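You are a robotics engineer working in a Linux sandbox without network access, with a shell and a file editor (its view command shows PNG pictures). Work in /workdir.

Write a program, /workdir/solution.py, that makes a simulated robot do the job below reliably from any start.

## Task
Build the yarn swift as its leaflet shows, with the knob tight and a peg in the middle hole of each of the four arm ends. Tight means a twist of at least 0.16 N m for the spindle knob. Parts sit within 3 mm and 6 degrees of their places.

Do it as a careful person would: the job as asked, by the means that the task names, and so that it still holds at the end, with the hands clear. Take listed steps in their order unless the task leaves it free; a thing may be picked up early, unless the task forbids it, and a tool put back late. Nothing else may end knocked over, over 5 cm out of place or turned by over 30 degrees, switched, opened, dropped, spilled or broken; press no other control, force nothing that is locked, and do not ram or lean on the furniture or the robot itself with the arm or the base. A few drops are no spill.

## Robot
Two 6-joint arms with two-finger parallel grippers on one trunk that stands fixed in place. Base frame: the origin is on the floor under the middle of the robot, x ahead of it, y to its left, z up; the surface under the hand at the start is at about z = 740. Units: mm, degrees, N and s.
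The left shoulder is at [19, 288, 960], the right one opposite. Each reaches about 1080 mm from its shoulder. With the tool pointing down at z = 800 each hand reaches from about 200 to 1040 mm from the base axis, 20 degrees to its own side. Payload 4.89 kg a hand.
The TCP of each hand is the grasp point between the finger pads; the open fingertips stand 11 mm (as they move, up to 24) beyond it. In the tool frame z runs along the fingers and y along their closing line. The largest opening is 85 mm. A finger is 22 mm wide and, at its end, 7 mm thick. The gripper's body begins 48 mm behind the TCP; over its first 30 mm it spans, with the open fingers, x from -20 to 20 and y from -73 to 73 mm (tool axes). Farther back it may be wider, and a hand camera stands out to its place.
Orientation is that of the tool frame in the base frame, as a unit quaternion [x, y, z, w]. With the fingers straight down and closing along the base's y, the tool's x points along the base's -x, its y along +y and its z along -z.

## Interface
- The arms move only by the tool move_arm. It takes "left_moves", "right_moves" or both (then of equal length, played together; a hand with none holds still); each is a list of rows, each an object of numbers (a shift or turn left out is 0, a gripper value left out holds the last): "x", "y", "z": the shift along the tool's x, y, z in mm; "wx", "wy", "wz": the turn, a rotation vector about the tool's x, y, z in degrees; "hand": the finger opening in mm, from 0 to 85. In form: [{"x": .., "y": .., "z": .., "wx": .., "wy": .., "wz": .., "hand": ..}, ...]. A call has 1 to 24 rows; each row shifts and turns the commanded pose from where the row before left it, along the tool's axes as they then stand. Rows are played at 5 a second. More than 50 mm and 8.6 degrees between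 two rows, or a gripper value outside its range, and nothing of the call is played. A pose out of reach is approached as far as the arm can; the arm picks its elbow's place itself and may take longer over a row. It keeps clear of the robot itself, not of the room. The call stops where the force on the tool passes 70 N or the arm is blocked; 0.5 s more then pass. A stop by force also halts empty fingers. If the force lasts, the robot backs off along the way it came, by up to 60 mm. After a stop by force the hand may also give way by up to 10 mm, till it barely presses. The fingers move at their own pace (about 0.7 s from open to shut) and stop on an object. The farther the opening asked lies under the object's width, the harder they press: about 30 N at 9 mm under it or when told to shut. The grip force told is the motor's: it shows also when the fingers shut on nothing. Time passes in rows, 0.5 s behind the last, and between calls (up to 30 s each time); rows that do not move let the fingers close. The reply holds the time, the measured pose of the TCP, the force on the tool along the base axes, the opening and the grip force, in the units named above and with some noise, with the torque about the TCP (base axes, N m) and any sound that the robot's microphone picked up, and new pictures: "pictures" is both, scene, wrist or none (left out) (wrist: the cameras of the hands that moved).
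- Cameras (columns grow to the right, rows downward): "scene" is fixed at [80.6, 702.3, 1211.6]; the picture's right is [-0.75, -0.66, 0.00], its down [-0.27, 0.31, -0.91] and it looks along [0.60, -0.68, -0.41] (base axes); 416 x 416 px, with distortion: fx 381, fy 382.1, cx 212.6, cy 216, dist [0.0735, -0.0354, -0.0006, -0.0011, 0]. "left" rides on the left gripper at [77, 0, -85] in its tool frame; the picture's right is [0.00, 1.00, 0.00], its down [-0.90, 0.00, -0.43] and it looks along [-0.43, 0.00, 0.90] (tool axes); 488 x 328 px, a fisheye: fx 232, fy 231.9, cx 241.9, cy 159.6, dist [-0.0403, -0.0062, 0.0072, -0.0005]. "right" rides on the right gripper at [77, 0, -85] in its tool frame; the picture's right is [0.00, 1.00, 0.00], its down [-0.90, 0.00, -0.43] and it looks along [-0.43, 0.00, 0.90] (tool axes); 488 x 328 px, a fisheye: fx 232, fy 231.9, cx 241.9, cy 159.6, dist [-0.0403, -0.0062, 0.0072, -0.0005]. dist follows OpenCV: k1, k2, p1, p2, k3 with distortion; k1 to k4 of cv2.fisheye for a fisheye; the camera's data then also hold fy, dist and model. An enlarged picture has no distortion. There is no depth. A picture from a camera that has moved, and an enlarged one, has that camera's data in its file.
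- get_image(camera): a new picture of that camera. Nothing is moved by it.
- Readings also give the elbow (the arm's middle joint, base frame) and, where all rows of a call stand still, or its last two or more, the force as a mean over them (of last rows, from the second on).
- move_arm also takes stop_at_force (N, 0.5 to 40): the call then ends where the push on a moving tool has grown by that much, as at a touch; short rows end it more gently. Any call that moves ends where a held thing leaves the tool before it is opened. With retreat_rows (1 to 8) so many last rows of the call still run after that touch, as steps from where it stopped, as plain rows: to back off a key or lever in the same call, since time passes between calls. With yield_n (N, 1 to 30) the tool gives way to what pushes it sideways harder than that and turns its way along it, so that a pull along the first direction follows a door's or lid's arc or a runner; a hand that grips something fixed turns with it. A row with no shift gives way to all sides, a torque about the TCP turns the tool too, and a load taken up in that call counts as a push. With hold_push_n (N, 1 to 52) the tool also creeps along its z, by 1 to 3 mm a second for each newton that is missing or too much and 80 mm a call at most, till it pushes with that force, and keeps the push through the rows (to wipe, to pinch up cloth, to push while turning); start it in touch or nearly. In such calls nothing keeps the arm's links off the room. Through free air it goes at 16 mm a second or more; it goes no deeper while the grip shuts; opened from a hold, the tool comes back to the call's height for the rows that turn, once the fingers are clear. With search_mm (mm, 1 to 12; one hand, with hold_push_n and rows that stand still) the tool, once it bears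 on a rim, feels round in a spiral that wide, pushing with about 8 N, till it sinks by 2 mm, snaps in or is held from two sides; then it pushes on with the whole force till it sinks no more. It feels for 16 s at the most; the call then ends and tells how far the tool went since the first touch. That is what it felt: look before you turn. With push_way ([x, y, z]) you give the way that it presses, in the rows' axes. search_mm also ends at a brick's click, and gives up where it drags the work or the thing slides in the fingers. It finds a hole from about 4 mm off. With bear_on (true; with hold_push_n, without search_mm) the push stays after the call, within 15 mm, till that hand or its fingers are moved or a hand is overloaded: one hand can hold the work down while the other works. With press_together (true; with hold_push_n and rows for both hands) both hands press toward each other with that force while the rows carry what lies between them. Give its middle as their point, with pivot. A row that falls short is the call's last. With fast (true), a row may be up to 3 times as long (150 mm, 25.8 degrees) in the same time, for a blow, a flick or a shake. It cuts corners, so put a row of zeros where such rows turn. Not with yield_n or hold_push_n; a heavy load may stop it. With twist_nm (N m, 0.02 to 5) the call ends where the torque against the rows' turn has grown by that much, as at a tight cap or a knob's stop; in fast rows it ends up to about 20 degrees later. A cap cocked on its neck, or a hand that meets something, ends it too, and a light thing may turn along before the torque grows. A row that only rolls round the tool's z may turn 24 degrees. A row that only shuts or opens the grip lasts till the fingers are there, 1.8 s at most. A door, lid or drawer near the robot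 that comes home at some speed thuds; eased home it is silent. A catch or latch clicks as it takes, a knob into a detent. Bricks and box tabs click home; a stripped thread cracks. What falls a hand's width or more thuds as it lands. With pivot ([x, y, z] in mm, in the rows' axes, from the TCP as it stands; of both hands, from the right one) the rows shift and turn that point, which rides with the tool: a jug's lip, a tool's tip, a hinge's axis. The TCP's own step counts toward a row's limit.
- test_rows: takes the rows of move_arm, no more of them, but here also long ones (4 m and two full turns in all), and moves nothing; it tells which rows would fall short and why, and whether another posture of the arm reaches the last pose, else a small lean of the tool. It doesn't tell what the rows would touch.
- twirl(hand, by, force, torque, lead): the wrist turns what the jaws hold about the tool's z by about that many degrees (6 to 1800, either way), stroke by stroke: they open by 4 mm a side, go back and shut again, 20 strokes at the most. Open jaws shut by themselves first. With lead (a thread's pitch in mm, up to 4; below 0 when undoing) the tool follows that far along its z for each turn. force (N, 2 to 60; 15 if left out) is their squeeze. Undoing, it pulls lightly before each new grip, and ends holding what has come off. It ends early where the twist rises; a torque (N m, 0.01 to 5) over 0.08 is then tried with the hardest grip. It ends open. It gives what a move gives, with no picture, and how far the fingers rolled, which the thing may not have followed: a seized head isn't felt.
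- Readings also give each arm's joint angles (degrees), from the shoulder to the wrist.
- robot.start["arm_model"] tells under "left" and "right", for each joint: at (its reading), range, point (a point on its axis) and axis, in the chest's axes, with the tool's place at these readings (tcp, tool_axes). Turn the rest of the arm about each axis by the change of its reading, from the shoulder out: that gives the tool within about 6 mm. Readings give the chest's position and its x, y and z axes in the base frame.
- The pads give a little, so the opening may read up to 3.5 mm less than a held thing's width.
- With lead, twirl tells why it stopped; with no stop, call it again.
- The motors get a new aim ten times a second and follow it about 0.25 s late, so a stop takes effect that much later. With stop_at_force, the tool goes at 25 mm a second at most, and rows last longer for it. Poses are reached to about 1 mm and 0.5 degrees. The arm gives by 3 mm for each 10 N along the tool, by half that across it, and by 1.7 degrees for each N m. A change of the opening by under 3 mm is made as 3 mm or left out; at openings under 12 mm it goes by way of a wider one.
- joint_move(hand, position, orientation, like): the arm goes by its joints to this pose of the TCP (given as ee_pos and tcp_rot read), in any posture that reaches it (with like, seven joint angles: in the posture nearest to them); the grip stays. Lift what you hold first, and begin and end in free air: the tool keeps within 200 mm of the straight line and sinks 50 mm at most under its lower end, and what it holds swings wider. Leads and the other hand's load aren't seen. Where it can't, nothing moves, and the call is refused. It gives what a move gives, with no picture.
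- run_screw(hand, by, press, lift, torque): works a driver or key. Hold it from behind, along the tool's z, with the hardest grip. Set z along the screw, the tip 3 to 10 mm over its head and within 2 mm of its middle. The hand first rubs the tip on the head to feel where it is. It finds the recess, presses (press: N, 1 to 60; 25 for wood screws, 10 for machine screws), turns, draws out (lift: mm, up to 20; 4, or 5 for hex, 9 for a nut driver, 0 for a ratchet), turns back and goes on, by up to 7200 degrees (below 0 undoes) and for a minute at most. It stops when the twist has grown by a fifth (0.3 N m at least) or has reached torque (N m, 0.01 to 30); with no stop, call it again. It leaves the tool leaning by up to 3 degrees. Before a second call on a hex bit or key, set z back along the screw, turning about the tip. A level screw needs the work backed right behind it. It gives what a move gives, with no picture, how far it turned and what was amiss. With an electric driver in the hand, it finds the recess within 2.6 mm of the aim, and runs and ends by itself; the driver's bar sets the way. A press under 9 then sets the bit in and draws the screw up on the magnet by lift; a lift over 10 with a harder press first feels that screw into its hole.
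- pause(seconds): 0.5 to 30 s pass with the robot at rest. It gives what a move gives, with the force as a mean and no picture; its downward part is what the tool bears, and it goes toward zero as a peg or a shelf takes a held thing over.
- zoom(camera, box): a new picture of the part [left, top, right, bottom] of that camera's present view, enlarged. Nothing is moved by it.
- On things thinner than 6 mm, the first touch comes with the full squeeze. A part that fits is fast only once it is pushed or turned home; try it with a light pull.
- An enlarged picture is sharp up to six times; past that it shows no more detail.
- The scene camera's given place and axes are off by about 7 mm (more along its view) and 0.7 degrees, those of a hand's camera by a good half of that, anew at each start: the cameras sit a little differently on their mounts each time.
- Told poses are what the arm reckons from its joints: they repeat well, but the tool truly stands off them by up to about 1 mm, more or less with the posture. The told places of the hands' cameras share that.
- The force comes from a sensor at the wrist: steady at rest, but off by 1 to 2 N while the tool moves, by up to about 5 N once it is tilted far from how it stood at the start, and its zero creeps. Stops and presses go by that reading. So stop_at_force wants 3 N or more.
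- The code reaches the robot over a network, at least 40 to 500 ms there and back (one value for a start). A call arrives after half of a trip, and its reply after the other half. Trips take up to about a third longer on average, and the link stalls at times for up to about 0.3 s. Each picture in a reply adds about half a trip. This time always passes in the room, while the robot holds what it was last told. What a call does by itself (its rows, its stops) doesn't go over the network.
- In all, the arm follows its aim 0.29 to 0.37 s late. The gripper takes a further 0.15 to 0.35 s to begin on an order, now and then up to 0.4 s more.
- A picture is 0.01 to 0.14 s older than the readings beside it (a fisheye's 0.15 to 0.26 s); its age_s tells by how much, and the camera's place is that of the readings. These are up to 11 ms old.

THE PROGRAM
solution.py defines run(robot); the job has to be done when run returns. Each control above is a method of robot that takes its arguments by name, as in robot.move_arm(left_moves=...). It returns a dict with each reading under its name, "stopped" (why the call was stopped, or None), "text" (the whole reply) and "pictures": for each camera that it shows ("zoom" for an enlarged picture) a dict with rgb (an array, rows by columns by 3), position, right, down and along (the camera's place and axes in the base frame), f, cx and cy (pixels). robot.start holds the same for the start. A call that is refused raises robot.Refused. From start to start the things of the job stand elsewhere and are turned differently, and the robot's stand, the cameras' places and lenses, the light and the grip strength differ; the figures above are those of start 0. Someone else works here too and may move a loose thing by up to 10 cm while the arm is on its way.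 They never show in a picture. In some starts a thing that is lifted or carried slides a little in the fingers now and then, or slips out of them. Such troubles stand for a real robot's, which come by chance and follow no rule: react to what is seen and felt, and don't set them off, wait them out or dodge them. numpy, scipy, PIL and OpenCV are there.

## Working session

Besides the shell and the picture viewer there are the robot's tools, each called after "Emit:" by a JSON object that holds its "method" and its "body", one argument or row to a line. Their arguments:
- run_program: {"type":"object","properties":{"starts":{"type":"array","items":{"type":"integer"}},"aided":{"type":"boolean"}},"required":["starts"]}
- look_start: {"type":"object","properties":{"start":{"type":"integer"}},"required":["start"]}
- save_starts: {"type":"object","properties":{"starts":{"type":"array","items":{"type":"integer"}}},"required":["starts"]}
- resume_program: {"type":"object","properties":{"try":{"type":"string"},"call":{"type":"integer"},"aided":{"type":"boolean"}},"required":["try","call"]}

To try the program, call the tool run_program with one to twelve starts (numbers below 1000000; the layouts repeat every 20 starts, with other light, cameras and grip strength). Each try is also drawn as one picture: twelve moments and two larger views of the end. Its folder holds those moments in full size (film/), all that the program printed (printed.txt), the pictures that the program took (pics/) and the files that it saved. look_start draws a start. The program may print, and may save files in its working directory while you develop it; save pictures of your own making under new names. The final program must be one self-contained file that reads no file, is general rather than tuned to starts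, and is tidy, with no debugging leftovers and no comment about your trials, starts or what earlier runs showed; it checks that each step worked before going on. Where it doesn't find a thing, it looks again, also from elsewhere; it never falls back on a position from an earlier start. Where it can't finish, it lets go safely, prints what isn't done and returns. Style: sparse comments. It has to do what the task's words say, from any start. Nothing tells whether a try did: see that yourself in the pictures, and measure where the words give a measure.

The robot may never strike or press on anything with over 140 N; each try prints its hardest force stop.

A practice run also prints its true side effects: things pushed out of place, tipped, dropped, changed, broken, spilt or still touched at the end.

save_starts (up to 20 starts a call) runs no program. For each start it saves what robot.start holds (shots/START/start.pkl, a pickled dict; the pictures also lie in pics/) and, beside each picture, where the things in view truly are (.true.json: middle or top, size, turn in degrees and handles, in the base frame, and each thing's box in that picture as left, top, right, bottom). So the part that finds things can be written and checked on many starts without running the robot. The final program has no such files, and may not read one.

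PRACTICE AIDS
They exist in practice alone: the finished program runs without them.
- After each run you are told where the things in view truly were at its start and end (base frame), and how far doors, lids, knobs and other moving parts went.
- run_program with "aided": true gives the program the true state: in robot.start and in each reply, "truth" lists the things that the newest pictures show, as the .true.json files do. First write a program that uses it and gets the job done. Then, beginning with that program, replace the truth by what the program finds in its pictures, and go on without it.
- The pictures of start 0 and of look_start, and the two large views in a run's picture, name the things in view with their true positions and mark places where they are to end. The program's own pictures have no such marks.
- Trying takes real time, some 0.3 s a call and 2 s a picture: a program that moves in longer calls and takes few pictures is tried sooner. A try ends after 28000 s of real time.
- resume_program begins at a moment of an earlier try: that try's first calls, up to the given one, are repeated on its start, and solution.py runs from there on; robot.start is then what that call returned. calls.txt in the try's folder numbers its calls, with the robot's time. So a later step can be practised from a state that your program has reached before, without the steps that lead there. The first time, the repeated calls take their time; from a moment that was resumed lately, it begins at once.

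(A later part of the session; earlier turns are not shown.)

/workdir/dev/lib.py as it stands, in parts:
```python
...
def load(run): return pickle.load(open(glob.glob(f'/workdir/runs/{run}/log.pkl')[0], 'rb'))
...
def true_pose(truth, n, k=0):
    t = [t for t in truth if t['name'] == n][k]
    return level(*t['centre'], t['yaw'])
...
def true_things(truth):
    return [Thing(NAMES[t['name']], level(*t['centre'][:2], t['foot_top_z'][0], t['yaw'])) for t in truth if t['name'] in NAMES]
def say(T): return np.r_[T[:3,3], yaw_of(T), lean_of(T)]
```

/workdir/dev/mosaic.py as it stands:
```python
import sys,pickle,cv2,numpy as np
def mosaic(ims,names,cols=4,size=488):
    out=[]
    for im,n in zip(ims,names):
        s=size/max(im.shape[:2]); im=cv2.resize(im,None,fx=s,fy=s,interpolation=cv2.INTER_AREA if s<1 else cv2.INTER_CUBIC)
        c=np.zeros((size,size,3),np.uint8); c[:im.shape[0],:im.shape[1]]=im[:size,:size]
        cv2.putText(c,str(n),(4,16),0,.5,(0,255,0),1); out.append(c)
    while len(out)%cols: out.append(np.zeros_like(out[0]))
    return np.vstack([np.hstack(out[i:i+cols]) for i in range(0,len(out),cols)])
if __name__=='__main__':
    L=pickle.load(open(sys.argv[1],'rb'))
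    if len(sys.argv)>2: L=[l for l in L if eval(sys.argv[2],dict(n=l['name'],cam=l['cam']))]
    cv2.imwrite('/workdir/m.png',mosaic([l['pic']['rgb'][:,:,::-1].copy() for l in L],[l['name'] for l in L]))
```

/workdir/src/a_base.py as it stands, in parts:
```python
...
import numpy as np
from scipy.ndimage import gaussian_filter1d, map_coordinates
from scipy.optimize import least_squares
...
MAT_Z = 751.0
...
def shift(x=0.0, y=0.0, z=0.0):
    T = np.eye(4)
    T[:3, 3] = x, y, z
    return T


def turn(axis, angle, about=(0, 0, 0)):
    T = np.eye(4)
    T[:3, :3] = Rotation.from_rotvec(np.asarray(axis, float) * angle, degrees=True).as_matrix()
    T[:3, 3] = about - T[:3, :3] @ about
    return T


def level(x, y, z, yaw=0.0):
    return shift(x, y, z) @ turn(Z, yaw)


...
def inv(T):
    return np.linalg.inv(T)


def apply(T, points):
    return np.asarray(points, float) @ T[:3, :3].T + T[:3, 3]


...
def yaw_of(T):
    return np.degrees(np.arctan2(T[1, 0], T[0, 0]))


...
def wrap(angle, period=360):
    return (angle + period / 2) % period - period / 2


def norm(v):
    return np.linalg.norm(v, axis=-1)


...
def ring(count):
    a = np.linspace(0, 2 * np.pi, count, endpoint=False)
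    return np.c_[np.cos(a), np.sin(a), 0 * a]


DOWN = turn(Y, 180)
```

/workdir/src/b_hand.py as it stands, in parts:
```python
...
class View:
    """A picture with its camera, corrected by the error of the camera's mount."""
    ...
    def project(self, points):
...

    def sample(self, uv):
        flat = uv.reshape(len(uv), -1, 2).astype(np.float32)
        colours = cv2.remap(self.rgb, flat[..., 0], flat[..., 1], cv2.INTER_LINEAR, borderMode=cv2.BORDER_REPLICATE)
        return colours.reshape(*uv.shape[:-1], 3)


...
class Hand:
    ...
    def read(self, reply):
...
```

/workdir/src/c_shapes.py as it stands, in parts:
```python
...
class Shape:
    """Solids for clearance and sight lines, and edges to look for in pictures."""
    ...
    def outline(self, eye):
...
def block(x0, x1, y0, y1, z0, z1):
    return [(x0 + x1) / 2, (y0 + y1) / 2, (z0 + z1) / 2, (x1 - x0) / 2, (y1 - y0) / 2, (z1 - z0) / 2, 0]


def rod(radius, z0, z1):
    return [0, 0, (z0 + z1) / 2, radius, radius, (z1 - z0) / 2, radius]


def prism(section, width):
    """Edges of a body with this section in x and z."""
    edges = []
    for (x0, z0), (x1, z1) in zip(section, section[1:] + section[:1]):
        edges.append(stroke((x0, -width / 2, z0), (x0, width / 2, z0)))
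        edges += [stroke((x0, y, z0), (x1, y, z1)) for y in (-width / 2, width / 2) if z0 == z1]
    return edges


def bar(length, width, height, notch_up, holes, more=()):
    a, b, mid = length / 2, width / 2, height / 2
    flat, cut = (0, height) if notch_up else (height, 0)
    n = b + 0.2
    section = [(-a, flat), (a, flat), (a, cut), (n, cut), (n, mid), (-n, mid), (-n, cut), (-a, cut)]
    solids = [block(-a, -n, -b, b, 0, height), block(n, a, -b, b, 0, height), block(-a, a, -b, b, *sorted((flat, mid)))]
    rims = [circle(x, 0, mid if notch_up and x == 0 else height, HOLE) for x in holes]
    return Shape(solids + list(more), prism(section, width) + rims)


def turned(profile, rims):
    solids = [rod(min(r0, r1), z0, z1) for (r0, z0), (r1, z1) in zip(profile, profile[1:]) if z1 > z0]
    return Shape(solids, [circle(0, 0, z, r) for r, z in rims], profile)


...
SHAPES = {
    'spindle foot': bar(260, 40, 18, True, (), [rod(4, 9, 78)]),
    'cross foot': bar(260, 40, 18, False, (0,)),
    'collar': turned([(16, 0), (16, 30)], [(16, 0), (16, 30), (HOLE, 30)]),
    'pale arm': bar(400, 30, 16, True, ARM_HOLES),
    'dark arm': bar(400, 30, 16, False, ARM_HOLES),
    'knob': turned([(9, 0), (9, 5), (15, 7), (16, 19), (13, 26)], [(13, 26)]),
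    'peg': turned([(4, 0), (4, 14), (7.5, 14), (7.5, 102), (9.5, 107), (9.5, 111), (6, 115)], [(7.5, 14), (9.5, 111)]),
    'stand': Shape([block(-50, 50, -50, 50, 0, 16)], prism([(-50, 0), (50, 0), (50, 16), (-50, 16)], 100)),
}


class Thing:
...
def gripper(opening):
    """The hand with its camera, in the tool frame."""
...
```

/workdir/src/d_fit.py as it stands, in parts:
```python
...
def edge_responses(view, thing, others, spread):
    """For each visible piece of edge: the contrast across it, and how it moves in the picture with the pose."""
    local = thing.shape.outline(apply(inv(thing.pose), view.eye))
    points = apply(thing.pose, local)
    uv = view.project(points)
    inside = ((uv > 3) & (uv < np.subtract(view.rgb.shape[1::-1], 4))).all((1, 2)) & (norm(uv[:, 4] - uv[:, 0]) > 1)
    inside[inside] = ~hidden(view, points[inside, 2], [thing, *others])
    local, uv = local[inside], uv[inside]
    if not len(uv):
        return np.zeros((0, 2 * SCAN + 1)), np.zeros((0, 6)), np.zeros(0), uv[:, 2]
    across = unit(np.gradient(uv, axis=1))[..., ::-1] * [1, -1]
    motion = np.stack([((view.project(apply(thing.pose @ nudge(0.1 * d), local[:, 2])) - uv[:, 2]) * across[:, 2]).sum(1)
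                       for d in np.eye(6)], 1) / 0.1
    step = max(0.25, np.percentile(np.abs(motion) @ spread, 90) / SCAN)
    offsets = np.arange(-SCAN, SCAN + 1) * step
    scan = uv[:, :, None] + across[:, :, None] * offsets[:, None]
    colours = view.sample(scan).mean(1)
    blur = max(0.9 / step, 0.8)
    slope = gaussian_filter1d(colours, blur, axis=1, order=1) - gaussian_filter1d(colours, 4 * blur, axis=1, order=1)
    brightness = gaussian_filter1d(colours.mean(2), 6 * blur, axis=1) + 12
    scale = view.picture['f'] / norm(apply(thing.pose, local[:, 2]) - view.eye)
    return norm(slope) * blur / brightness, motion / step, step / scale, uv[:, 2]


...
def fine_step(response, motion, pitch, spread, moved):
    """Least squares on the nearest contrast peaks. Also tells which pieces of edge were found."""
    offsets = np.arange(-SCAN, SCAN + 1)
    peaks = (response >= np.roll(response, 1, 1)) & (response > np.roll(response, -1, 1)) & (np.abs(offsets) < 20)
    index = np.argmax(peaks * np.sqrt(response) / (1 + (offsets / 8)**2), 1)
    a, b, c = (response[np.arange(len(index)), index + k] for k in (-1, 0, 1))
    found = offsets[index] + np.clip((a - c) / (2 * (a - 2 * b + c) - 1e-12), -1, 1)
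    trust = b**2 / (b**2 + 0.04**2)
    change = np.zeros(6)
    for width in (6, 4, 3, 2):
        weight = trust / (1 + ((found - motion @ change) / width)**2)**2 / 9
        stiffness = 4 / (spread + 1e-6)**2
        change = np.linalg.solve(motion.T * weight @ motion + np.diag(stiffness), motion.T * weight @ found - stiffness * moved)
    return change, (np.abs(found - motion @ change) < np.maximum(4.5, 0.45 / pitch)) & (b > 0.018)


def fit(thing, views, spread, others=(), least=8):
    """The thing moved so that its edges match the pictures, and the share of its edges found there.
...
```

View /workdir/m.png

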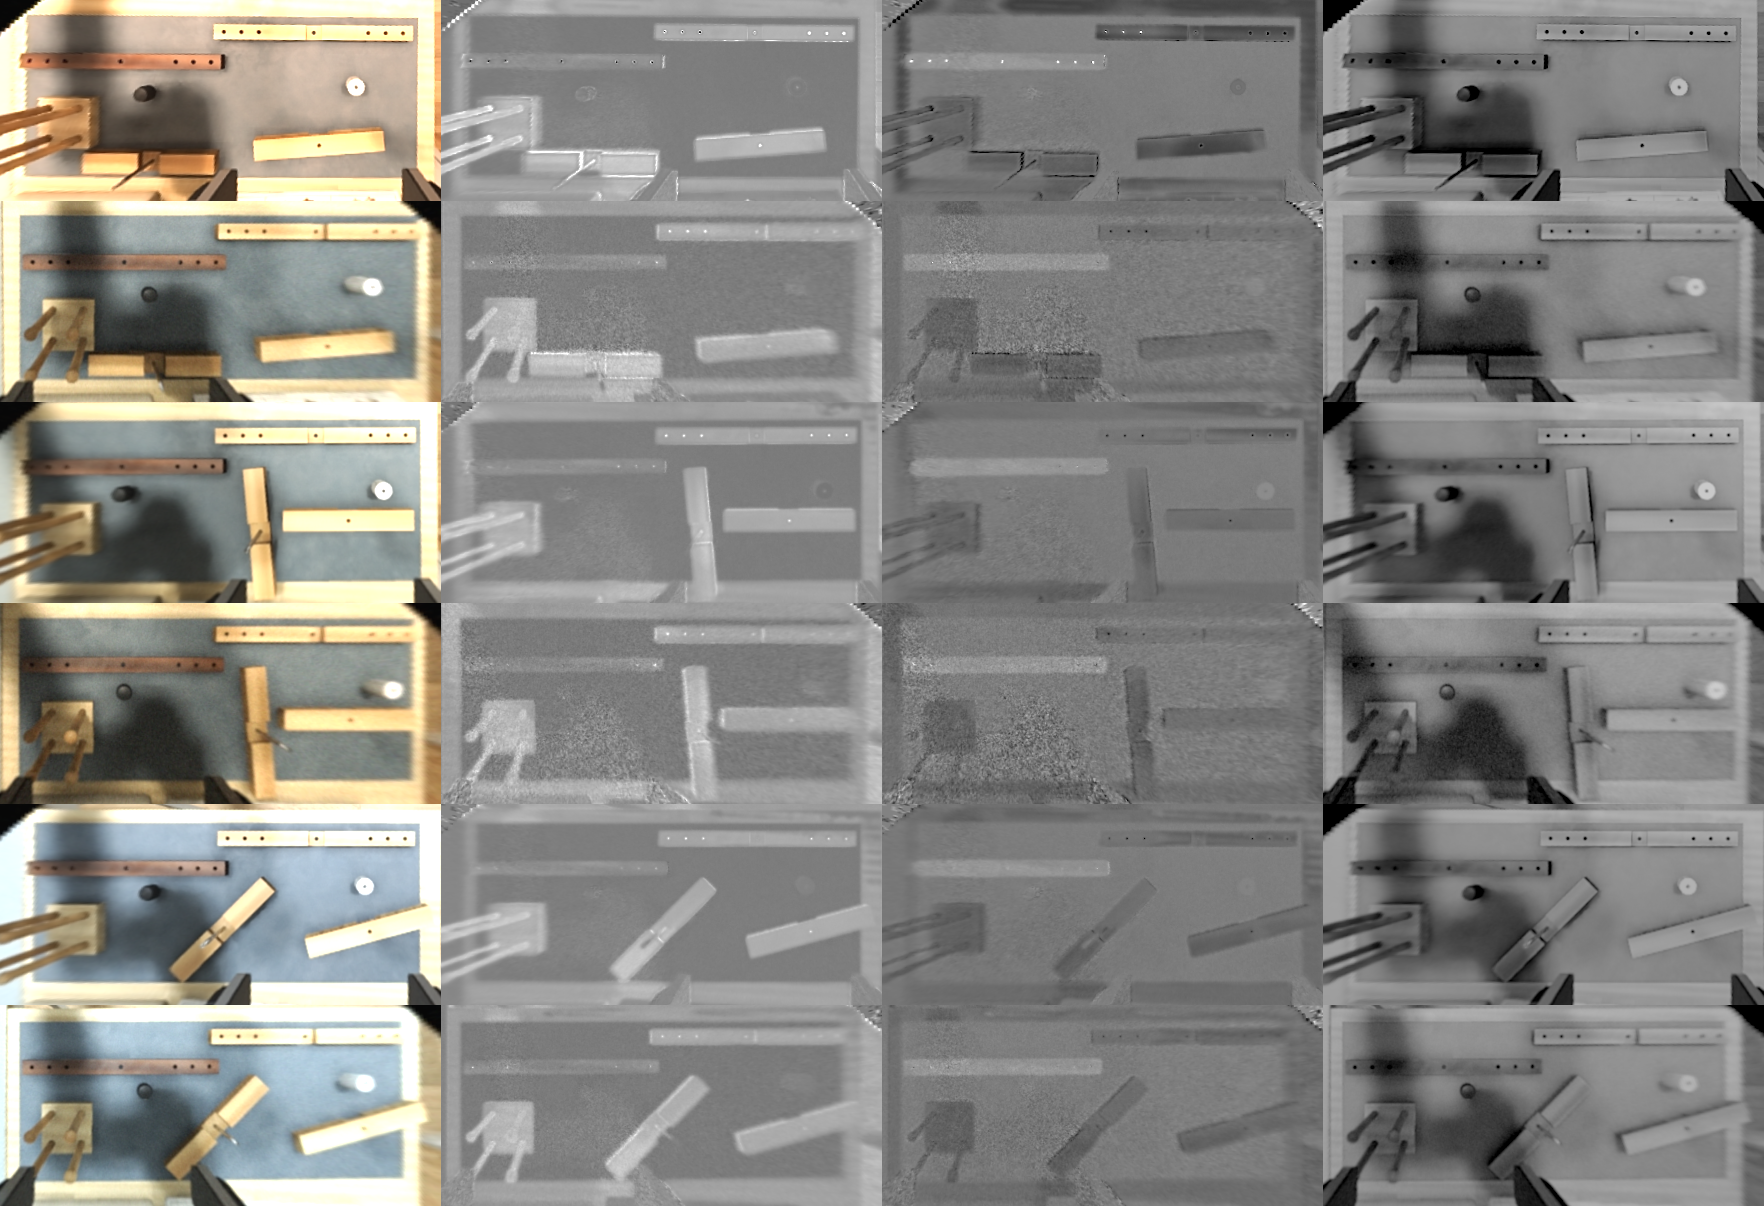

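```bash
cd /workdir; python3 - <<'E'
s=open('src/a_base.py').read()
s=s.replace("from scipy.ndimage import gaussian_filter1d, map_coordinates","from scipy.ndimage import gaussian_filter, gaussian_filter1d")
s=s.replace('''DOWN = turn(Y, 180)''','''def lattice(xs, ys):
    return np.stack(np.meshgrid(xs, ys, [0.0], indexing='ij'), -1)[:, :, 0]


DOWN = turn(Y, 180)''')
open('src/a_base.py','w').write(s)
s=open('src/b_hand.py').read()
s=s.replace('''    def sample(self, uv):''','''    def shows(self, uv):
        return ((uv > 3) & (uv < np.subtract(self.rgb.shape[1::-1], 4))).all(-1)

    def sample(self, uv):''')
open('src/b_hand.py','w').write(s)
s=open('src/d_fit.py').read()
s=s.replace("((uv > 3) & (uv < np.subtract(view.rgb.shape[1::-1], 4))).all((1, 2)) &","view.shows(uv).all(1) &")
open('src/d_fit.py','w').write(s)
s=open('src/c_shapes.py').read()
s=s.replace("""    'stand': Shape([block(-50, 50, -50, 50, 0, 16)], prism([(-50, 0), (50, 0), (50, 16), (-50, 16)], 100)),
""","""    'stand': Shape([block(-50, 50, -50, 50, 0, 16)], prism([(-50, 0), (50, 0), (50, 16), (-50, 16)], 100)),
    'mat': Shape([block(-170, 170, -410, 410, -11, 0)], prism([(-170, 0), (170, 0)], 820)[:4]),
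""")
open('src/c_shapes.py','w').write(s)
E
cat > src/e_find.py <<'E'


# ---------------------------------------------------------------- finding things

PALE, DARK, WHITE, BLACK, BLUE = (-0.35, 1.35, -1), (1, -1.6, 0.6), (-0.5, 0, 1), (-0.4, -0.4, -0.4), (-1, 0, 1)
LOOKS = {
    'mat': (BLUE, 340, 820, 0), 'stand': (PALE, 100, 100, 14), 'pale arm': (PALE, 400, 30, 12),
    'dark arm': (DARK, 400, 30, 12), 'spindle foot': (PALE, 260, 40, 14), 'cross foot': (PALE, 260, 40, 14),
    'collar': (WHITE, 32, 32, 22), 'knob': (BLACK, 32, 32, 17),
}


def candidates(kind, views, frame, half, yaws, cell=3.0):
    """Poses on the mat, the likeliest first, where the colour changes all round the thing's outline."""
    colour, length, width, height = LOOKS[kind]
    grid = apply(frame, lattice(*(np.arange(-h, h, cell) for h in half)))
    field, weights = 0, 1e-12
    for view in views:
        uv = view.project(grid + height * Z)
        slope = np.stack(np.gradient(gaussian_filter(np.log(view.sample(uv) + 6) @ colour, 1.3)), -1)
        weight = (view.shows(uv) / norm(grid - view.eye)**2)[..., None]
        field, weights = field + weight * slope / (norm(slope)[..., None] + 0.03), weights + weight
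    outward = ring(64)
    rim = outward * length / 2
    if not SHAPES[kind].profile:
        outward = ring(4).repeat(16, 0)
        rim = (outward + np.cross(Z, outward) * np.tile(np.linspace(-0.9, 0.9, 16), 4)[:, None]) * [length / 2, width / 2, 0]
    pad, (rows, columns) = int(max(length, width) / cell), grid.shape[:2]
    field = np.pad(field / weights, ((pad, pad), (pad, pad), (0, 0))).transpose(2, 0, 1).astype(np.float32)
    scores = np.zeros((len(yaws), rows, columns), np.float32)
    for score, yaw in zip(scores, yaws):
        places = np.rint(apply(turn(Z, yaw), rim) / cell).astype(int) + pad
        for (i, j, _), (a, b, _) in zip(places, apply(turn(Z, yaw), outward / 64).astype(np.float32)):
            score -= a * field[0, i:i + rows, j:j + columns] + b * field[1, i:i + rows, j:j + columns]
    best = scores.max(0)
    while best.max() > 0.15:
        i, j = np.unravel_index(best.argmax(), best.shape)
        yield Thing(kind, level(*grid[i, j], yaw_of(frame) + yaws[scores[:, i, j].argmax()])), best[i, j]
        best[norm(grid - grid[i, j]) < 25] = 0
E
cat > /tmp/v.py <<'E'
exec(open('/workdir/dev/lib.py').read())
import json,time,itertools
for s in range(20):
    st=pickle.load(open(f'shots/{s}/start.pkl','rb'))
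    tr=[t for f in glob.glob(f'shots/{s}/pics/*.true.json') for t in (lambda d: d if isinstance(d,list) else d['things'])(json.load(open(f)))]
    B=true_pose(tr,'swift board'); B=level(*B[:2,3],751,wrap(yaw_of(B)+90))
    views=[View(p) for p in st['pictures'].values()]
    t0=time.time()
    cs=list(itertools.islice(candidates('mat',views,shift(680,0,MAT_Z),(450,800),np.arange(-15,16,1.5),6.),2))
    t1=time.time()
    m,q=fit(cs[0][0],views,(20,20,0,0,0,2))
    print(s,[(say(inv(B)@c.pose)[[0,1,3]],round(float(sc),2)) for c,sc in cs], say(inv(B)@m.pose)[[0,1,3]],round(q,2),'%.1f %.1f'%(t1-t0,time.time()-t1))
E
python3 /tmp/v.py
```

```text
0 [(array([ 2.95, -3.05,  0.5 ]), 0.56), (array([-45.15,  -8.21,  -1.  ]), 0.4)] [ 4.66 -1.16  0.53] 0.67 0.1 0.2
1 [(array([-1.,  1.,  0.]), 0.53), (array([-49.,   1.,   0.]), 0.35)] [-5.25  4.33 -0.25] 0.77 0.1 0.2
2 [(array([-3.93, -4.07, -0.5 ]), 0.59), (array([-34.03,   1.41,  -3.5 ]), 0.44)] [-1.91  2.41  0.3 ] 0.76 0.1 0.2
3 [(array([-10.,   8.,   0.]), 0.54), (array([26.,  2., -6.]), 0.34)] [-29.52   0.44  -0.37] 0.62 0.1 0.2
4 [(array([-3.02,  0.95,  1.  ]), 0.57), (array([-3.54, 30.94,  1.  ]), 0.37)] [ 9.33 -3.95  0.54] 0.73 0.1 0.2
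5 [(array([-2.,  0.,  0.]), 0.64), (array([94.,  0.,  3.]), 0.38)] [-0.95  0.34 -0.23] 0.7 0.1 0.1
6 [(array([-4., -2.,  0.]), 0.65), (array([-28. ,  10. ,   4.5]), 0.43)] [-6.04 12.54  0.57] 0.75 0.1 0.2
7 [(array([ 2.1 ,  2.93, -0.5 ]), 0.56), (array([ -0.83, -81.02,  -0.5 ]), 0.36)] [-0.15 -6.53 -0.12] 0.81 0.1 0.2
8 [(array([0.07, 4.  , 0.5 ]), 0.55), (array([29.96, -2.52, -4.  ]), 0.36)] [-2.58 -1.02  0.24] 0.69 0.1 0.2
9 [(array([-8.,  0.,  0.]), 0.59), (array([-50.,   0.,   0.]), 0.47)] [-2.22  3.56 -0.27] 0.68 0.1 0.2
10 [(array([3.02, 0.95, 0.5 ]), 0.61), (array([-2.46, 31.05,  0.5 ]), 0.42)] [2.74 5.1  0.66] 0.71 0.1 0.2
11 [(array([-6., -2.,  0.]), 0.54), (array([-36.,  -2.,   3.]), 0.37)] [-1.65 -8.86  0.32] 0.63 0.1 0.2
12 [(array([-2.,  2.,  0.]), 0.42), (array([-2., 32.,  0.]), 0.36)] [ 4.42 12.64  0.02] 0.71 0.1 0.2
13 [(array([-0.02,  1.  ,  1.  ]), 0.61), (array([-0.54, 31.  , -0.5 ]), 0.49)] [-0.16 21.12  0.08] 0.59 0.1 0.2
14 [(array([-2.1 , -5.96,  0.5 ]), 0.56), (array([-32.1 ,  -5.44,  -5.5 ]), 0.41)] [-2.16 -5.51 -0.46] 0.77 0.1 0.2
15 [(array([-1.07, -1.96, -0.5 ]), 0.64), (array([-31.05,  -0.92,  -3.5 ]), 0.46)] [ 2.05  0.54 -0.06] 0.71 0.1 0.2
16 [(array([-3.  ,  0.05,  0.5 ]), 0.63), (array([-2.48, 30.05,  0.5 ]), 0.41)] [-0.56 -1.08  0.08] 0.69 0.1 0.2
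17 [(array([0. , 0. , 1.5]), 0.55), (array([-54. ,   0. ,   4.5]), 0.39)] [2.77 9.94 0.28] 0.85 0.1 0.2
18 [(array([ 0.88,  7.02, -0.5 ]), 0.64), (array([-29.12,   6.49,   2.5 ]), 0.46)] [-0.87  2.78 -0.47] 0.77 0.1 0.2
19 [(array([  8.58, -12.31,  -2.  ]), 0.5), (array([-129.34,   -7.49,   -2.  ]), 0.34)] [ -2.02 -21.35  -0.31] 0.64 0.1 0.2
```

```bash
cd /workdir; cat > /tmp/v.py <<'E'
exec(open('/workdir/dev/lib.py').read())
import json,time,itertools
M=pickle.load(open('dev/mount.pkl','rb'))
for run in sorted(glob.glob('runs/022_*')):
    L=pickle.load(open(run+'/log.pkl','rb')); tr=L[0]['truth']
    B=true_pose(tr,'swift board'); B=level(*B[:2,3],751,wrap(yaw_of(B)+90))
    sv=[l for l in L if l['name']=='survey']
    for cal in (0,):
        views=[View(l['pic'],M[run[5:],l['side']]*cal,l['tool']) for l in sv]
        hands=[Thing('hand',v.tool,gripper(85)) for v in views]
        m,sc=next(candidates('mat',views,B@level(7,-5,0,1),(220,460),np.arange(-3,3.1,.5)))
        m2,q=fit(m,views,(4,4,0,0,0,.5),hands)
        print(run,say(inv(B)@m.pose)[[0,1,3]],sc,say(inv(B)@m2.pose)[[0,1,3]],q)
        T={t.kind:t for t in true_things(tr)}
        T['stand']=Thing('stand',level(*np.mean([t.pose[:2,3] for t in true_things(tr) if t.kind=='peg'],0),751,yaw_of(B)))
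        for kind in ('pale arm','dark arm','stand','spindle foot','cross foot','collar','knob'):
            t0=time.time(); out=[]
            for c,sc in itertools.islice(candidates(kind,views,m.pose,(215,455),np.arange(0,180,3.) if not SHAPES[kind].profile else [0]),3):
                f,q=fit(c,views,(10,10,0,0,0,3),hands)
                out.append('%5.0f s%.2f q%.2f'%(norm(f.pose[:2,3]-T[kind].pose[:2,3]),sc,q))
            print('   %-13s'%kind,' |'.join(out),'%.1f'%(time.time()-t0))
E
python3 /tmp/v.py
```

```text
runs/022_start1 [-0.03 -3.12  0.  ] 0.5184921 [-3.44 -0.39 -0.09] 0.8209459459459459
   pale arm          5 s0.55 q0.72 |  388 s0.35 q0.83 |   49 s0.32 q0.42 1.0
   dark arm          2 s0.55 q0.85 |   38 s0.32 q0.83 |   34 s0.31 q0.84 1.0
   stand             2 s0.51 q0.64 |  142 s0.36 q0.44 |  267 s0.32 q0.68 0.6
   spindle foot      5 s0.57 q0.76 |  335 s0.56 q0.71 |  367 s0.40 q0.79 0.8
   cross foot      346 s0.57 q0.74 |    6 s0.56 q0.79 |  244 s0.40 q0.81 0.8
   collar          244 s0.60 q0.39 |    7 s0.55 q0.84 |  381 s0.52 q0.64 0.3
   knob              4 s0.80 q0.77 |  143 s0.63 q0.67 |  136 s0.60 q0.73 0.2
runs/022_start10 [2.86 2.93 0.5 ] 0.5762023 [2.83 4.16 0.64] 0.7398648648648649
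   pale arm          2 s0.56 q0.97 |  386 s0.37 q0.80 |  523 s0.35 q0.58 1.1
   dark arm          5 s0.57 q0.84 |   31 s0.33 q0.77 |   39 s0.31 q0.74 1.1
   stand             5 s0.49 q0.79 |    7 s0.26 q0.58 |  350 s0.26 q0.57 0.5
   spindle foot      5 s0.61 q0.64 |  335 s0.49 q0.76 |  246 s0.40 q0.53 0.7
   cross foot      325 s0.61 q0.84 |    6 s0.49 q0.68 |  257 s0.40 q0.55 0.7
   collar            3 s0.56 q0.79 |  640 s0.47 q0.60 |  617 s0.42 q0.59 0.3
   knob              7 s0.63 q0.70 |  151 s0.59 q0.60 |  583 s0.58 q0.47 0.2
runs/022_start12 [-0.09 -0.12 -0.5 ] 0.5136295 [-0.61 -1.4   0.06] 0.7635135135135135
   pale arm          3 s0.44 q0.86 |  195 s0.32 q0.40 |  393 s0.31 q0.67 1.0
   dark arm          5 s0.46 q0.70 |   40 s0.29 q0.61 |   31 s0.28 q0.59 1.0
   stand             5 s0.48 q0.65 |   24 s0.26 q0.52 |   21 s0.24 q0.44 0.5
   spindle foot      3 s0.46 q0.70 |  299 s0.36 q0.72 |  319 s0.29 q0.69 0.7
   cross foot      295 s0.46 q0.69 |    1 s0.36 q0.82 |  194 s0.29 q0.74 0.7
   collar            2 s0.54 q0.69 |  657 s0.47 q0.59 |  660 s0.45 q0.54 0.3
   knob              7 s0.61 q0.72 |  161 s0.57 q0.61 |  196 s0.54 q0.56 0.2
runs/022_start16 [-3.03 -3.17 -0.  ] 0.63205785 [-1.25 -2.   -0.06] 0.7027027027027027
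   pale arm          7 s0.55 q0.90 |  391 s0.36 q0.64 |  350 s0.35 q0.54 1.0
   dark arm          4 s0.57 q0.70 |   36 s0.31 q0.65 |   60 s0.31 q0.59 1.1
   stand             8 s0.54 q0.70 |   22 s0.27 q0.57 |  372 s0.25 q0.37 0.9
   spindle foot      8 s0.62 q0.82 |  339 s0.48 q0.73 |  237 s0.42 q0.56 0.9
   cross foot      345 s0.62 q0.83 |    1 s0.48 q0.71 |  242 s0.42 q0.58 0.8
   collar            8 s0.56 q0.86 |  123 s0.53 q0.56 |  591 s0.47 q0.66 0.4
   knob              1 s0.62 q0.88 |  136 s0.58 q0.64 |  123 s0.58 q0.65 0.2
runs/022_start3 [-3.09 -0.18 -0.5 ] 0.5514957 [-4.24 -0.3  -0.28] 0.875
   pale arm          3 s0.53 q0.82 |  196 s0.36 q0.62 |  295 s0.33 q0.53 1.5
   dark arm          4 s0.52 q0.64 |   38 s0.28 q0.40 |   94 s0.26 q0.46 1.0
   stand             3 s0.50 q0.71 |   13 s0.28 q0.61 |  227 s0.27 q0.33 0.5
   spindle foot      6 s0.52 q0.75 |  327 s0.42 q0.67 |  243 s0.33 q0.22 0.8
   cross foot      319 s0.52 q0.79 |    4 s0.42 q0.84 |  162 s0.33 q0.25 0.7
   collar            3 s0.59 q0.82 |  621 s0.52 q0.56 |  640 s0.43 q0.61 0.3
   knob            277 s0.60 q0.49 |  236 s0.57 q0.88 |   96 s0.57 q0.44 0.2
runs/022_start5 [-0.09 -0.12  0.  ] 0.6409327 [ 2.59 -0.95  0.27] 0.7533783783783784
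   pale arm          1 s0.55 q0.79 |   36 s0.32 q0.56 |  175 s0.31 q0.50 1.0
   dark arm          3 s0.51 q0.67 |   34 s0.29 q0.57 |   38 s0.28 q0.57 1.0
   stand             3 s0.48 q0.75 |  411 s0.26 q0.38 |   20 s0.24 q0.60 0.5
   spindle foot    180 s0.51 q0.67 |    2 s0.48 q0.83 |  201 s0.39 q0.68 0.8
   cross foot        1 s0.51 q0.75 |  179 s0.48 q0.83 |  216 s0.39 q0.68 0.7
   collar            1 s0.65 q0.79 |  500 s0.46 q0.49 |  619 s0.44 q0.55 0.3
   knob              1 s0.72 q0.78 |  203 s0.60 q0.70 |  306 s0.55 q0.58 0.2
runs/022_start6 [-0.09 -0.12  0.5 ] 0.51343286 [-0.43 -1.2   0.08] 0.6554054054054054
   pale arm          6 s0.57 q0.82 |  519 s0.38 q0.62 |   49 s0.32 q0.49 1.1
   dark arm          4 s0.56 q0.83 |   29 s0.33 q0.72 |   49 s0.31 q0.63 1.0
   stand             7 s0.55 q0.76 |  246 s0.29 q0.58 |   24 s0.27 q0.62 0.6
   spindle foot      3 s0.59 q0.87 |  309 s0.44 q0.56 |  221 s0.40 q0.70 0.8
   cross foot      315 s0.59 q0.90 |    6 s0.44 q0.58 |  277 s0.40 q0.72 0.8
   collar          156 s0.55 q0.49 |  417 s0.47 q0.39 |    6 s0.47 q0.88 0.4
   knob              3 s0.80 q0.70 |  129 s0.61 q0.47 |  170 s0.53 q0.71 0.2
runs/022_start9 [-0.09 -0.12 -0.5 ] 0.5831476 [-3.92 -0.03 -0.24] 0.8243243243243243
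   pale arm          2 s0.52 q0.95 |  390 s0.35 q0.71 |  533 s0.33 q0.69 1.6
   dark arm          2 s0.54 q0.73 |   42 s0.31 q0.64 |   35 s0.30 q0.64 1.3
   stand             1 s0.49 q0.75 |  460 s0.30 q0.50 |   32 s0.24 q0.51 0.5
   spindle foot      2 s0.52 q0.72 |  268 s0.46 q0.74 |  285 s0.36 q0.62 0.8
   cross foot      264 s0.52 q0.67 |    2 s0.46 q0.81 |   57 s0.36 q0.62 0.7
   collar            2 s0.53 q0.73 |  551 s0.52 q0.49 |  208 s0.49 q0.49 0.3
   knob              2 s0.73 q0.80 |  181 s0.65 q0.60 |  481 s0.60 q0.72 0.2
```

```bash
cd /workdir; cat > src/e_find.py <<'E'


# ---------------------------------------------------------------- finding things

PALE, DARK, WHITE, BLACK, BLUE = (-0.35, 1.35, -1), (1, -1.6, 0.6), (-0.5, 0, 1), (-0.4, -0.4, -0.4), (-1, 0, 1)

# colour against the surroundings, length, width, heights of the near and of the far outline
LOOKS = {
    'mat': (BLUE, 340, 820, 0, 0), 'stand': (PALE, 100, 100, 0, 16), 'pale arm': (PALE, 400, 30, 0, 16),
    'dark arm': (DARK, 400, 30, 0, 16), 'spindle foot': (PALE, 260, 40, 0, 18), 'cross foot': (PALE, 260, 40, 0, 18),
    'collar': (WHITE, 32, 32, 0, 30), 'knob': (BLACK, 32, 32, 7, 20),
}


def candidates(kind, views, frame, half, yaws, cell=3.0):
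    """Poses on the mat, the likeliest first, where the colour changes all round the thing's outline."""
    colour, length, width, *heights = LOOKS[kind]
    grid = apply(frame, lattice(*(np.arange(-h, h, cell) for h in half)))
    layers, weights = [], 1e-12
    for view, (sign, height) in product(views, zip((1, -1), heights)):
        uv = view.project(grid + height * Z)
        slope = np.stack(np.gradient(gaussian_filter(np.log(view.sample(uv) + 6) @ colour, 1.2)), -1)
        weight = view.shows(uv) / norm(grid - view.eye)**2
        facing = sign * (view.eye - grid) @ frame[:3, :2]
        layers.append((np.float32(slope * (weight / (norm(slope) + 0.03))[..., None]), np.float32(facing)))
        weights = weights + weight / 2
    if SHAPES[kind].profile:
        sides, yaws = [(n, [n * length / 2]) for n in ring(24)], [0]
    else:
        sides = [(n, (n + np.cross(Z, n) * np.linspace(-0.9, 0.9, 12)[:, None]) * [length / 2, width / 2, 0]) for n in ring(4)]
    pad, (rows, columns) = int(max(length, width) / cell), grid.shape[:2]
    scores = []
    for R in (turn(Z, yaw) for yaw in yaws):
        marks = []
        for outward, rim in sides:
            outward = np.float32(apply(R, outward)[:2])
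            inward = np.pad(np.float32(-sum((slope @ outward) * (facing @ outward > 0) for slope, facing in layers) / weights), pad)
            marks.append(sum(inward[i:i + rows, j:j + columns] for i, j, _ in np.rint(apply(R, rim) / cell).astype(int) + pad) / len(rim))
        marks = np.reshape(marks, (4, -1, rows, columns)).mean(1)
        scores.append(0.7 * marks.mean(0) + 0.3 * marks.min(0))
    best, way = np.max(scores, 0), np.argmax(scores, 0)
    while best.max() > 0.15:
        spot = np.unravel_index(best.argmax(), best.shape)
        yield Thing(kind, level(*grid[spot], yaw_of(frame) + yaws[way[spot]])), best[spot]
        best[norm(grid - grid[spot]) < 25] = 0
E
python3 - <<'E'
s=open('/workdir/src/d_fit.py').read()
s=s.replace("& (b > 0.018)","& (b > np.maximum(0.018, 2.5 * np.median(response, 1)))")
open('/workdir/src/d_fit.py','w').write(s)
s=open('/workdir/src/c_shapes.py').read()
s=s.replace("def bar(length, width, height, notch_up, holes, more=()):","def bar(length, width, height, notch_up, holes, post=()):")
s=s.replace("""    return Shape(solids + list(more), prism(section, width) + rims)""","""    return Shape(solids + rods(post), prism(section, width) + rims, post)""")
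s=s.replace("""def turned(profile, rims):
    solids = [rod(min(r0, r1), z0, z1) for (r0, z0), (r1, z1) in zip(profile, profile[1:]) if z1 > z0]
    return Shape(solids, [""","""def turned(profile, rims):
    return Shape(rods(profile), [""")
s=s.replace("""def prism(section""","""def rods(profile):
    return [rod(min(r0, r1), z0, z1) for (r0, z0), (r1, z1) in zip(profile, profile[1:]) if z1 > z0]


def prism(section""")
s=s.replace("[rod(4, 9, 78)]","[(4, 9), (4, 65), (3, 65), (3, 78)]")
open('/workdir/src/c_shapes.py','w').write(s)
s=open('/workdir/src/e_find.py').read()
s=s.replace("if SHAPES[kind].profile:","if kind in ROUND:")
s=s.replace("\n\ndef candidates","ROUND = ('collar', 'knob')\n\n\ndef candidates",1).replace("}\nROUND","}\nROUND")
open('/workdir/src/e_find.py','w').write(s)
E
sed -i 's/for cal in (0,)/for cal in (1,)/; s/np.arange(0,180,3.) if not SHAPES\[kind\].profile else \[0\]/np.arange(0,180,3.)/' /tmp/v.py; python3 /tmp/v.py
```

```text
runs/022_start1 [ 2.97 -3.07  0.5 ] 0.47105804 [-0.8  -1.38 -0.35] 0.7804054054054054
   pale arm          2 s0.56 q0.96 |  390 s0.29 q0.78 |  242 s0.27 q0.36 1.0
   dark arm          2 s0.56 q0.83 |   37 s0.24 q0.67 |   75 s0.22 q0.51 1.1
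   stand             2 s0.47 q0.71 |  141 s0.28 q0.36 |  265 s0.27 q0.42 0.4
   spindle foot    339 s0.63 q0.52 |    3 s0.52 q0.71 |  373 s0.28 q0.50 0.7
   cross foot        3 s0.63 q0.71 |  342 s0.52 q0.68 |  247 s0.28 q0.59 0.6
   collar            3 s0.60 q0.86 |  634 s0.43 q0.38 |  446 s0.40 q0.20 0.3
   knob              4 s0.82 q0.91 |  145 s0.55 q0.23 |  174 s0.53 q0.19 0.2
runs/022_start10 [-3.09 -0.18  0.5 ] 0.58105177 [0.02 1.96 0.38] 0.6959459459459459
   pale arm          2 s0.53 q0.98 |  523 s0.35 q0.36 |  318 s0.34 q0.51 0.9
   dark arm          1 s0.57 q0.86 |   34 s0.24 q0.73 |   36 s0.23 q0.69 1.0
   stand             2 s0.53 q0.68 |  204 s0.22 q0.26 |   19 s0.22 q0.29 0.5
   spindle foot      2 s0.67 q0.82 |  327 s0.44 q0.66 |  242 s0.30 q0.35 0.8
   cross foot      331 s0.67 q0.77 |    3 s0.44 q0.89 |  258 s0.30 q0.45 0.6
   collar            2 s0.56 q0.82 |  640 s0.48 q0.31 |  447 s0.41 q0.15 0.3
   knob              2 s0.72 q0.70 |  103 s0.56 q0.23 |  118 s0.53 q0.37 0.2
runs/022_start12 [-0.09 -0.12  0.  ] 0.5562199 [-0.67  1.67  0.14] 0.581081081081081
   pale arm          0 s0.52 q0.65 |  195 s0.34 q0.35 |  336 s0.24 q0.46 0.9
   dark arm          2 s0.53 q0.74 |   35 s0.21 q0.57 |   43 s0.21 q0.45 0.9
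   stand             3 s0.51 q0.63 |   14 s0.22 q0.26 |  266 s0.21 q0.29 0.5
   spindle foot      1 s0.62 q0.79 |  297 s0.39 q0.54 |  220 s0.25 q0.56 0.8
   cross foot      299 s0.62 q0.81 |    1 s0.39 q0.75 |  259 s0.25 q0.66 0.7
   collar            1 s0.40 q0.64 |  671 s0.39 q0.28 |  652 s0.38 q0.32 0.3
   knob              2 s0.80 q0.80 |  168 s0.57 q0.18 |  189 s0.56 q0.35 0.2
runs/022_start16 [-3.09 -0.18 -0.  ] 0.599321 [-0.05  0.14 -0.04] 0.6283783783783784
   pale arm          2 s0.52 q0.97 |  347 s0.36 q0.39 |  216 s0.28 q0.31 0.9
   dark arm          1 s0.57 q0.87 |  389 s0.29 q0.97 |   95 s0.23 q0.48 1.0
   stand             2 s0.52 q0.69 |   83 s0.24 q0.43 |   19 s0.21 q0.49 0.4
   spindle foot      3 s0.67 q0.82 |  338 s0.38 q0.63 |  238 s0.28 q0.49 0.7
   cross foot      340 s0.67 q0.84 |    2 s0.38 q0.89 |  237 s0.28 q0.57 0.7
   collar            3 s0.50 q0.87 |  487 s0.42 q0.19 |  603 s0.40 q0.32 0.3
   knob              2 s0.68 q0.65 |  122 s0.57 q0.19 |  461 s0.56 q0.38 0.2
runs/022_start3 [-0.09 -0.12  0.  ] 0.5850085 [ 0.7  -0.83  0.09] 0.7364864864864865
   pale arm          1 s0.53 q0.91 |  201 s0.38 q0.71 |  300 s0.33 q0.34 0.9
   dark arm          1 s0.57 q0.72 |   61 s0.24 q0.48 |   92 s0.21 q0.30 1.0
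   stand             3 s0.52 q0.63 |   22 s0.23 q0.26 |  220 s0.22 q0.29 0.5
   spindle foot      0 s0.55 q0.68 |  323 s0.38 q0.49 |  271 s0.27 q0.43 0.8
   cross foot      325 s0.55 q0.74 |    0 s0.38 q0.72 |  293 s0.27 q0.46 0.7
   collar            1 s0.49 q0.78 |  617 s0.42 q0.29 |  637 s0.39 q0.31 0.3
   knob              1 s0.71 q0.66 |  186 s0.54 q0.37 |  128 s0.51 q0.19 0.2
runs/022_start5 [-0.09 -0.12  0.  ] 0.5905334 [0.06 0.95 0.05] 0.6486486486486487
   pale arm          1 s0.52 q0.86 |  170 s0.31 q0.27 |  521 s0.26 q0.29 0.8
   dark arm          0 s0.53 q0.71 |   87 s0.23 q0.40 |   34 s0.23 q0.54 0.8
   stand             1 s0.53 q0.60 |   14 s0.20 q0.14 |   18 s0.20 q0.37 0.4
   spindle foot      0 s0.57 q0.78 |  179 s0.55 q0.51 |   81 s0.33 q0.35 0.7
   cross foot      180 s0.57 q0.80 |    2 s0.55 q0.70 |  193 s0.33 q0.53 0.6
   collar            1 s0.47 q0.76 |  605 s0.38 q0.28 |  506 s0.37 q0.14 0.3
   knob              3 s0.83 q0.78 |  200 s0.60 q0.43 |  201 s0.53 q0.38 0.2
runs/022_start6 [-3.09 -0.18 -0.5 ] 0.60754645 [ 1.   -0.93  0.  ] 0.7094594594594594
   pale arm          1 s0.53 q0.96 |  273 s0.28 q0.28 |  528 s0.28 q0.40 0.7
   dark arm          1 s0.55 q0.74 |  389 s0.30 q0.97 |   43 s0.27 q0.49 0.8
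   stand             1 s0.52 q0.64 |   17 s0.22 q0.23 |  395 s0.21 q0.15 0.5
   spindle foot      1 s0.64 q0.83 |  315 s0.38 q0.50 |  225 s0.28 q0.48 0.9
   cross foot      315 s0.64 q0.90 |    1 s0.38 q0.68 |  280 s0.28 q0.59 0.7
   collar          551 s0.48 q0.40 |  426 s0.41 q0.21 |    1 s0.40 q0.81 0.3
   knob              2 s0.85 q0.90 |  134 s0.59 q0.16 |  192 s0.54 q0.38 0.2
runs/022_start9 [-3.09 -0.18 -1.  ] 0.5185501 [ 0.14  1.34 -0.39] 0.6554054054054054
   pale arm          1 s0.52 q0.96 |  273 s0.34 q0.29 |  349 s0.26 q0.39 0.9
   dark arm          0 s0.52 q0.80 |  389 s0.28 q0.98 |   42 s0.23 q0.55 0.9
   stand             2 s0.53 q0.61 |  463 s0.21 q0.38 |   17 s0.20 q0.17 0.5
   spindle foot      2 s0.51 q0.62 |  266 s0.42 q0.63 |  287 s0.29 q0.41 0.7
   cross foot      265 s0.51 q0.66 |    1 s0.42 q0.86 |   54 s0.29 q0.61 0.7
   collar          547 s0.45 q0.38 |  202 s0.43 q0.24 |    2 s0.43 q0.83 0.3
   knob              1 s0.82 q0.83 |  164 s0.65 q0.37 |  182 s0.56 q0.37 0.2
```

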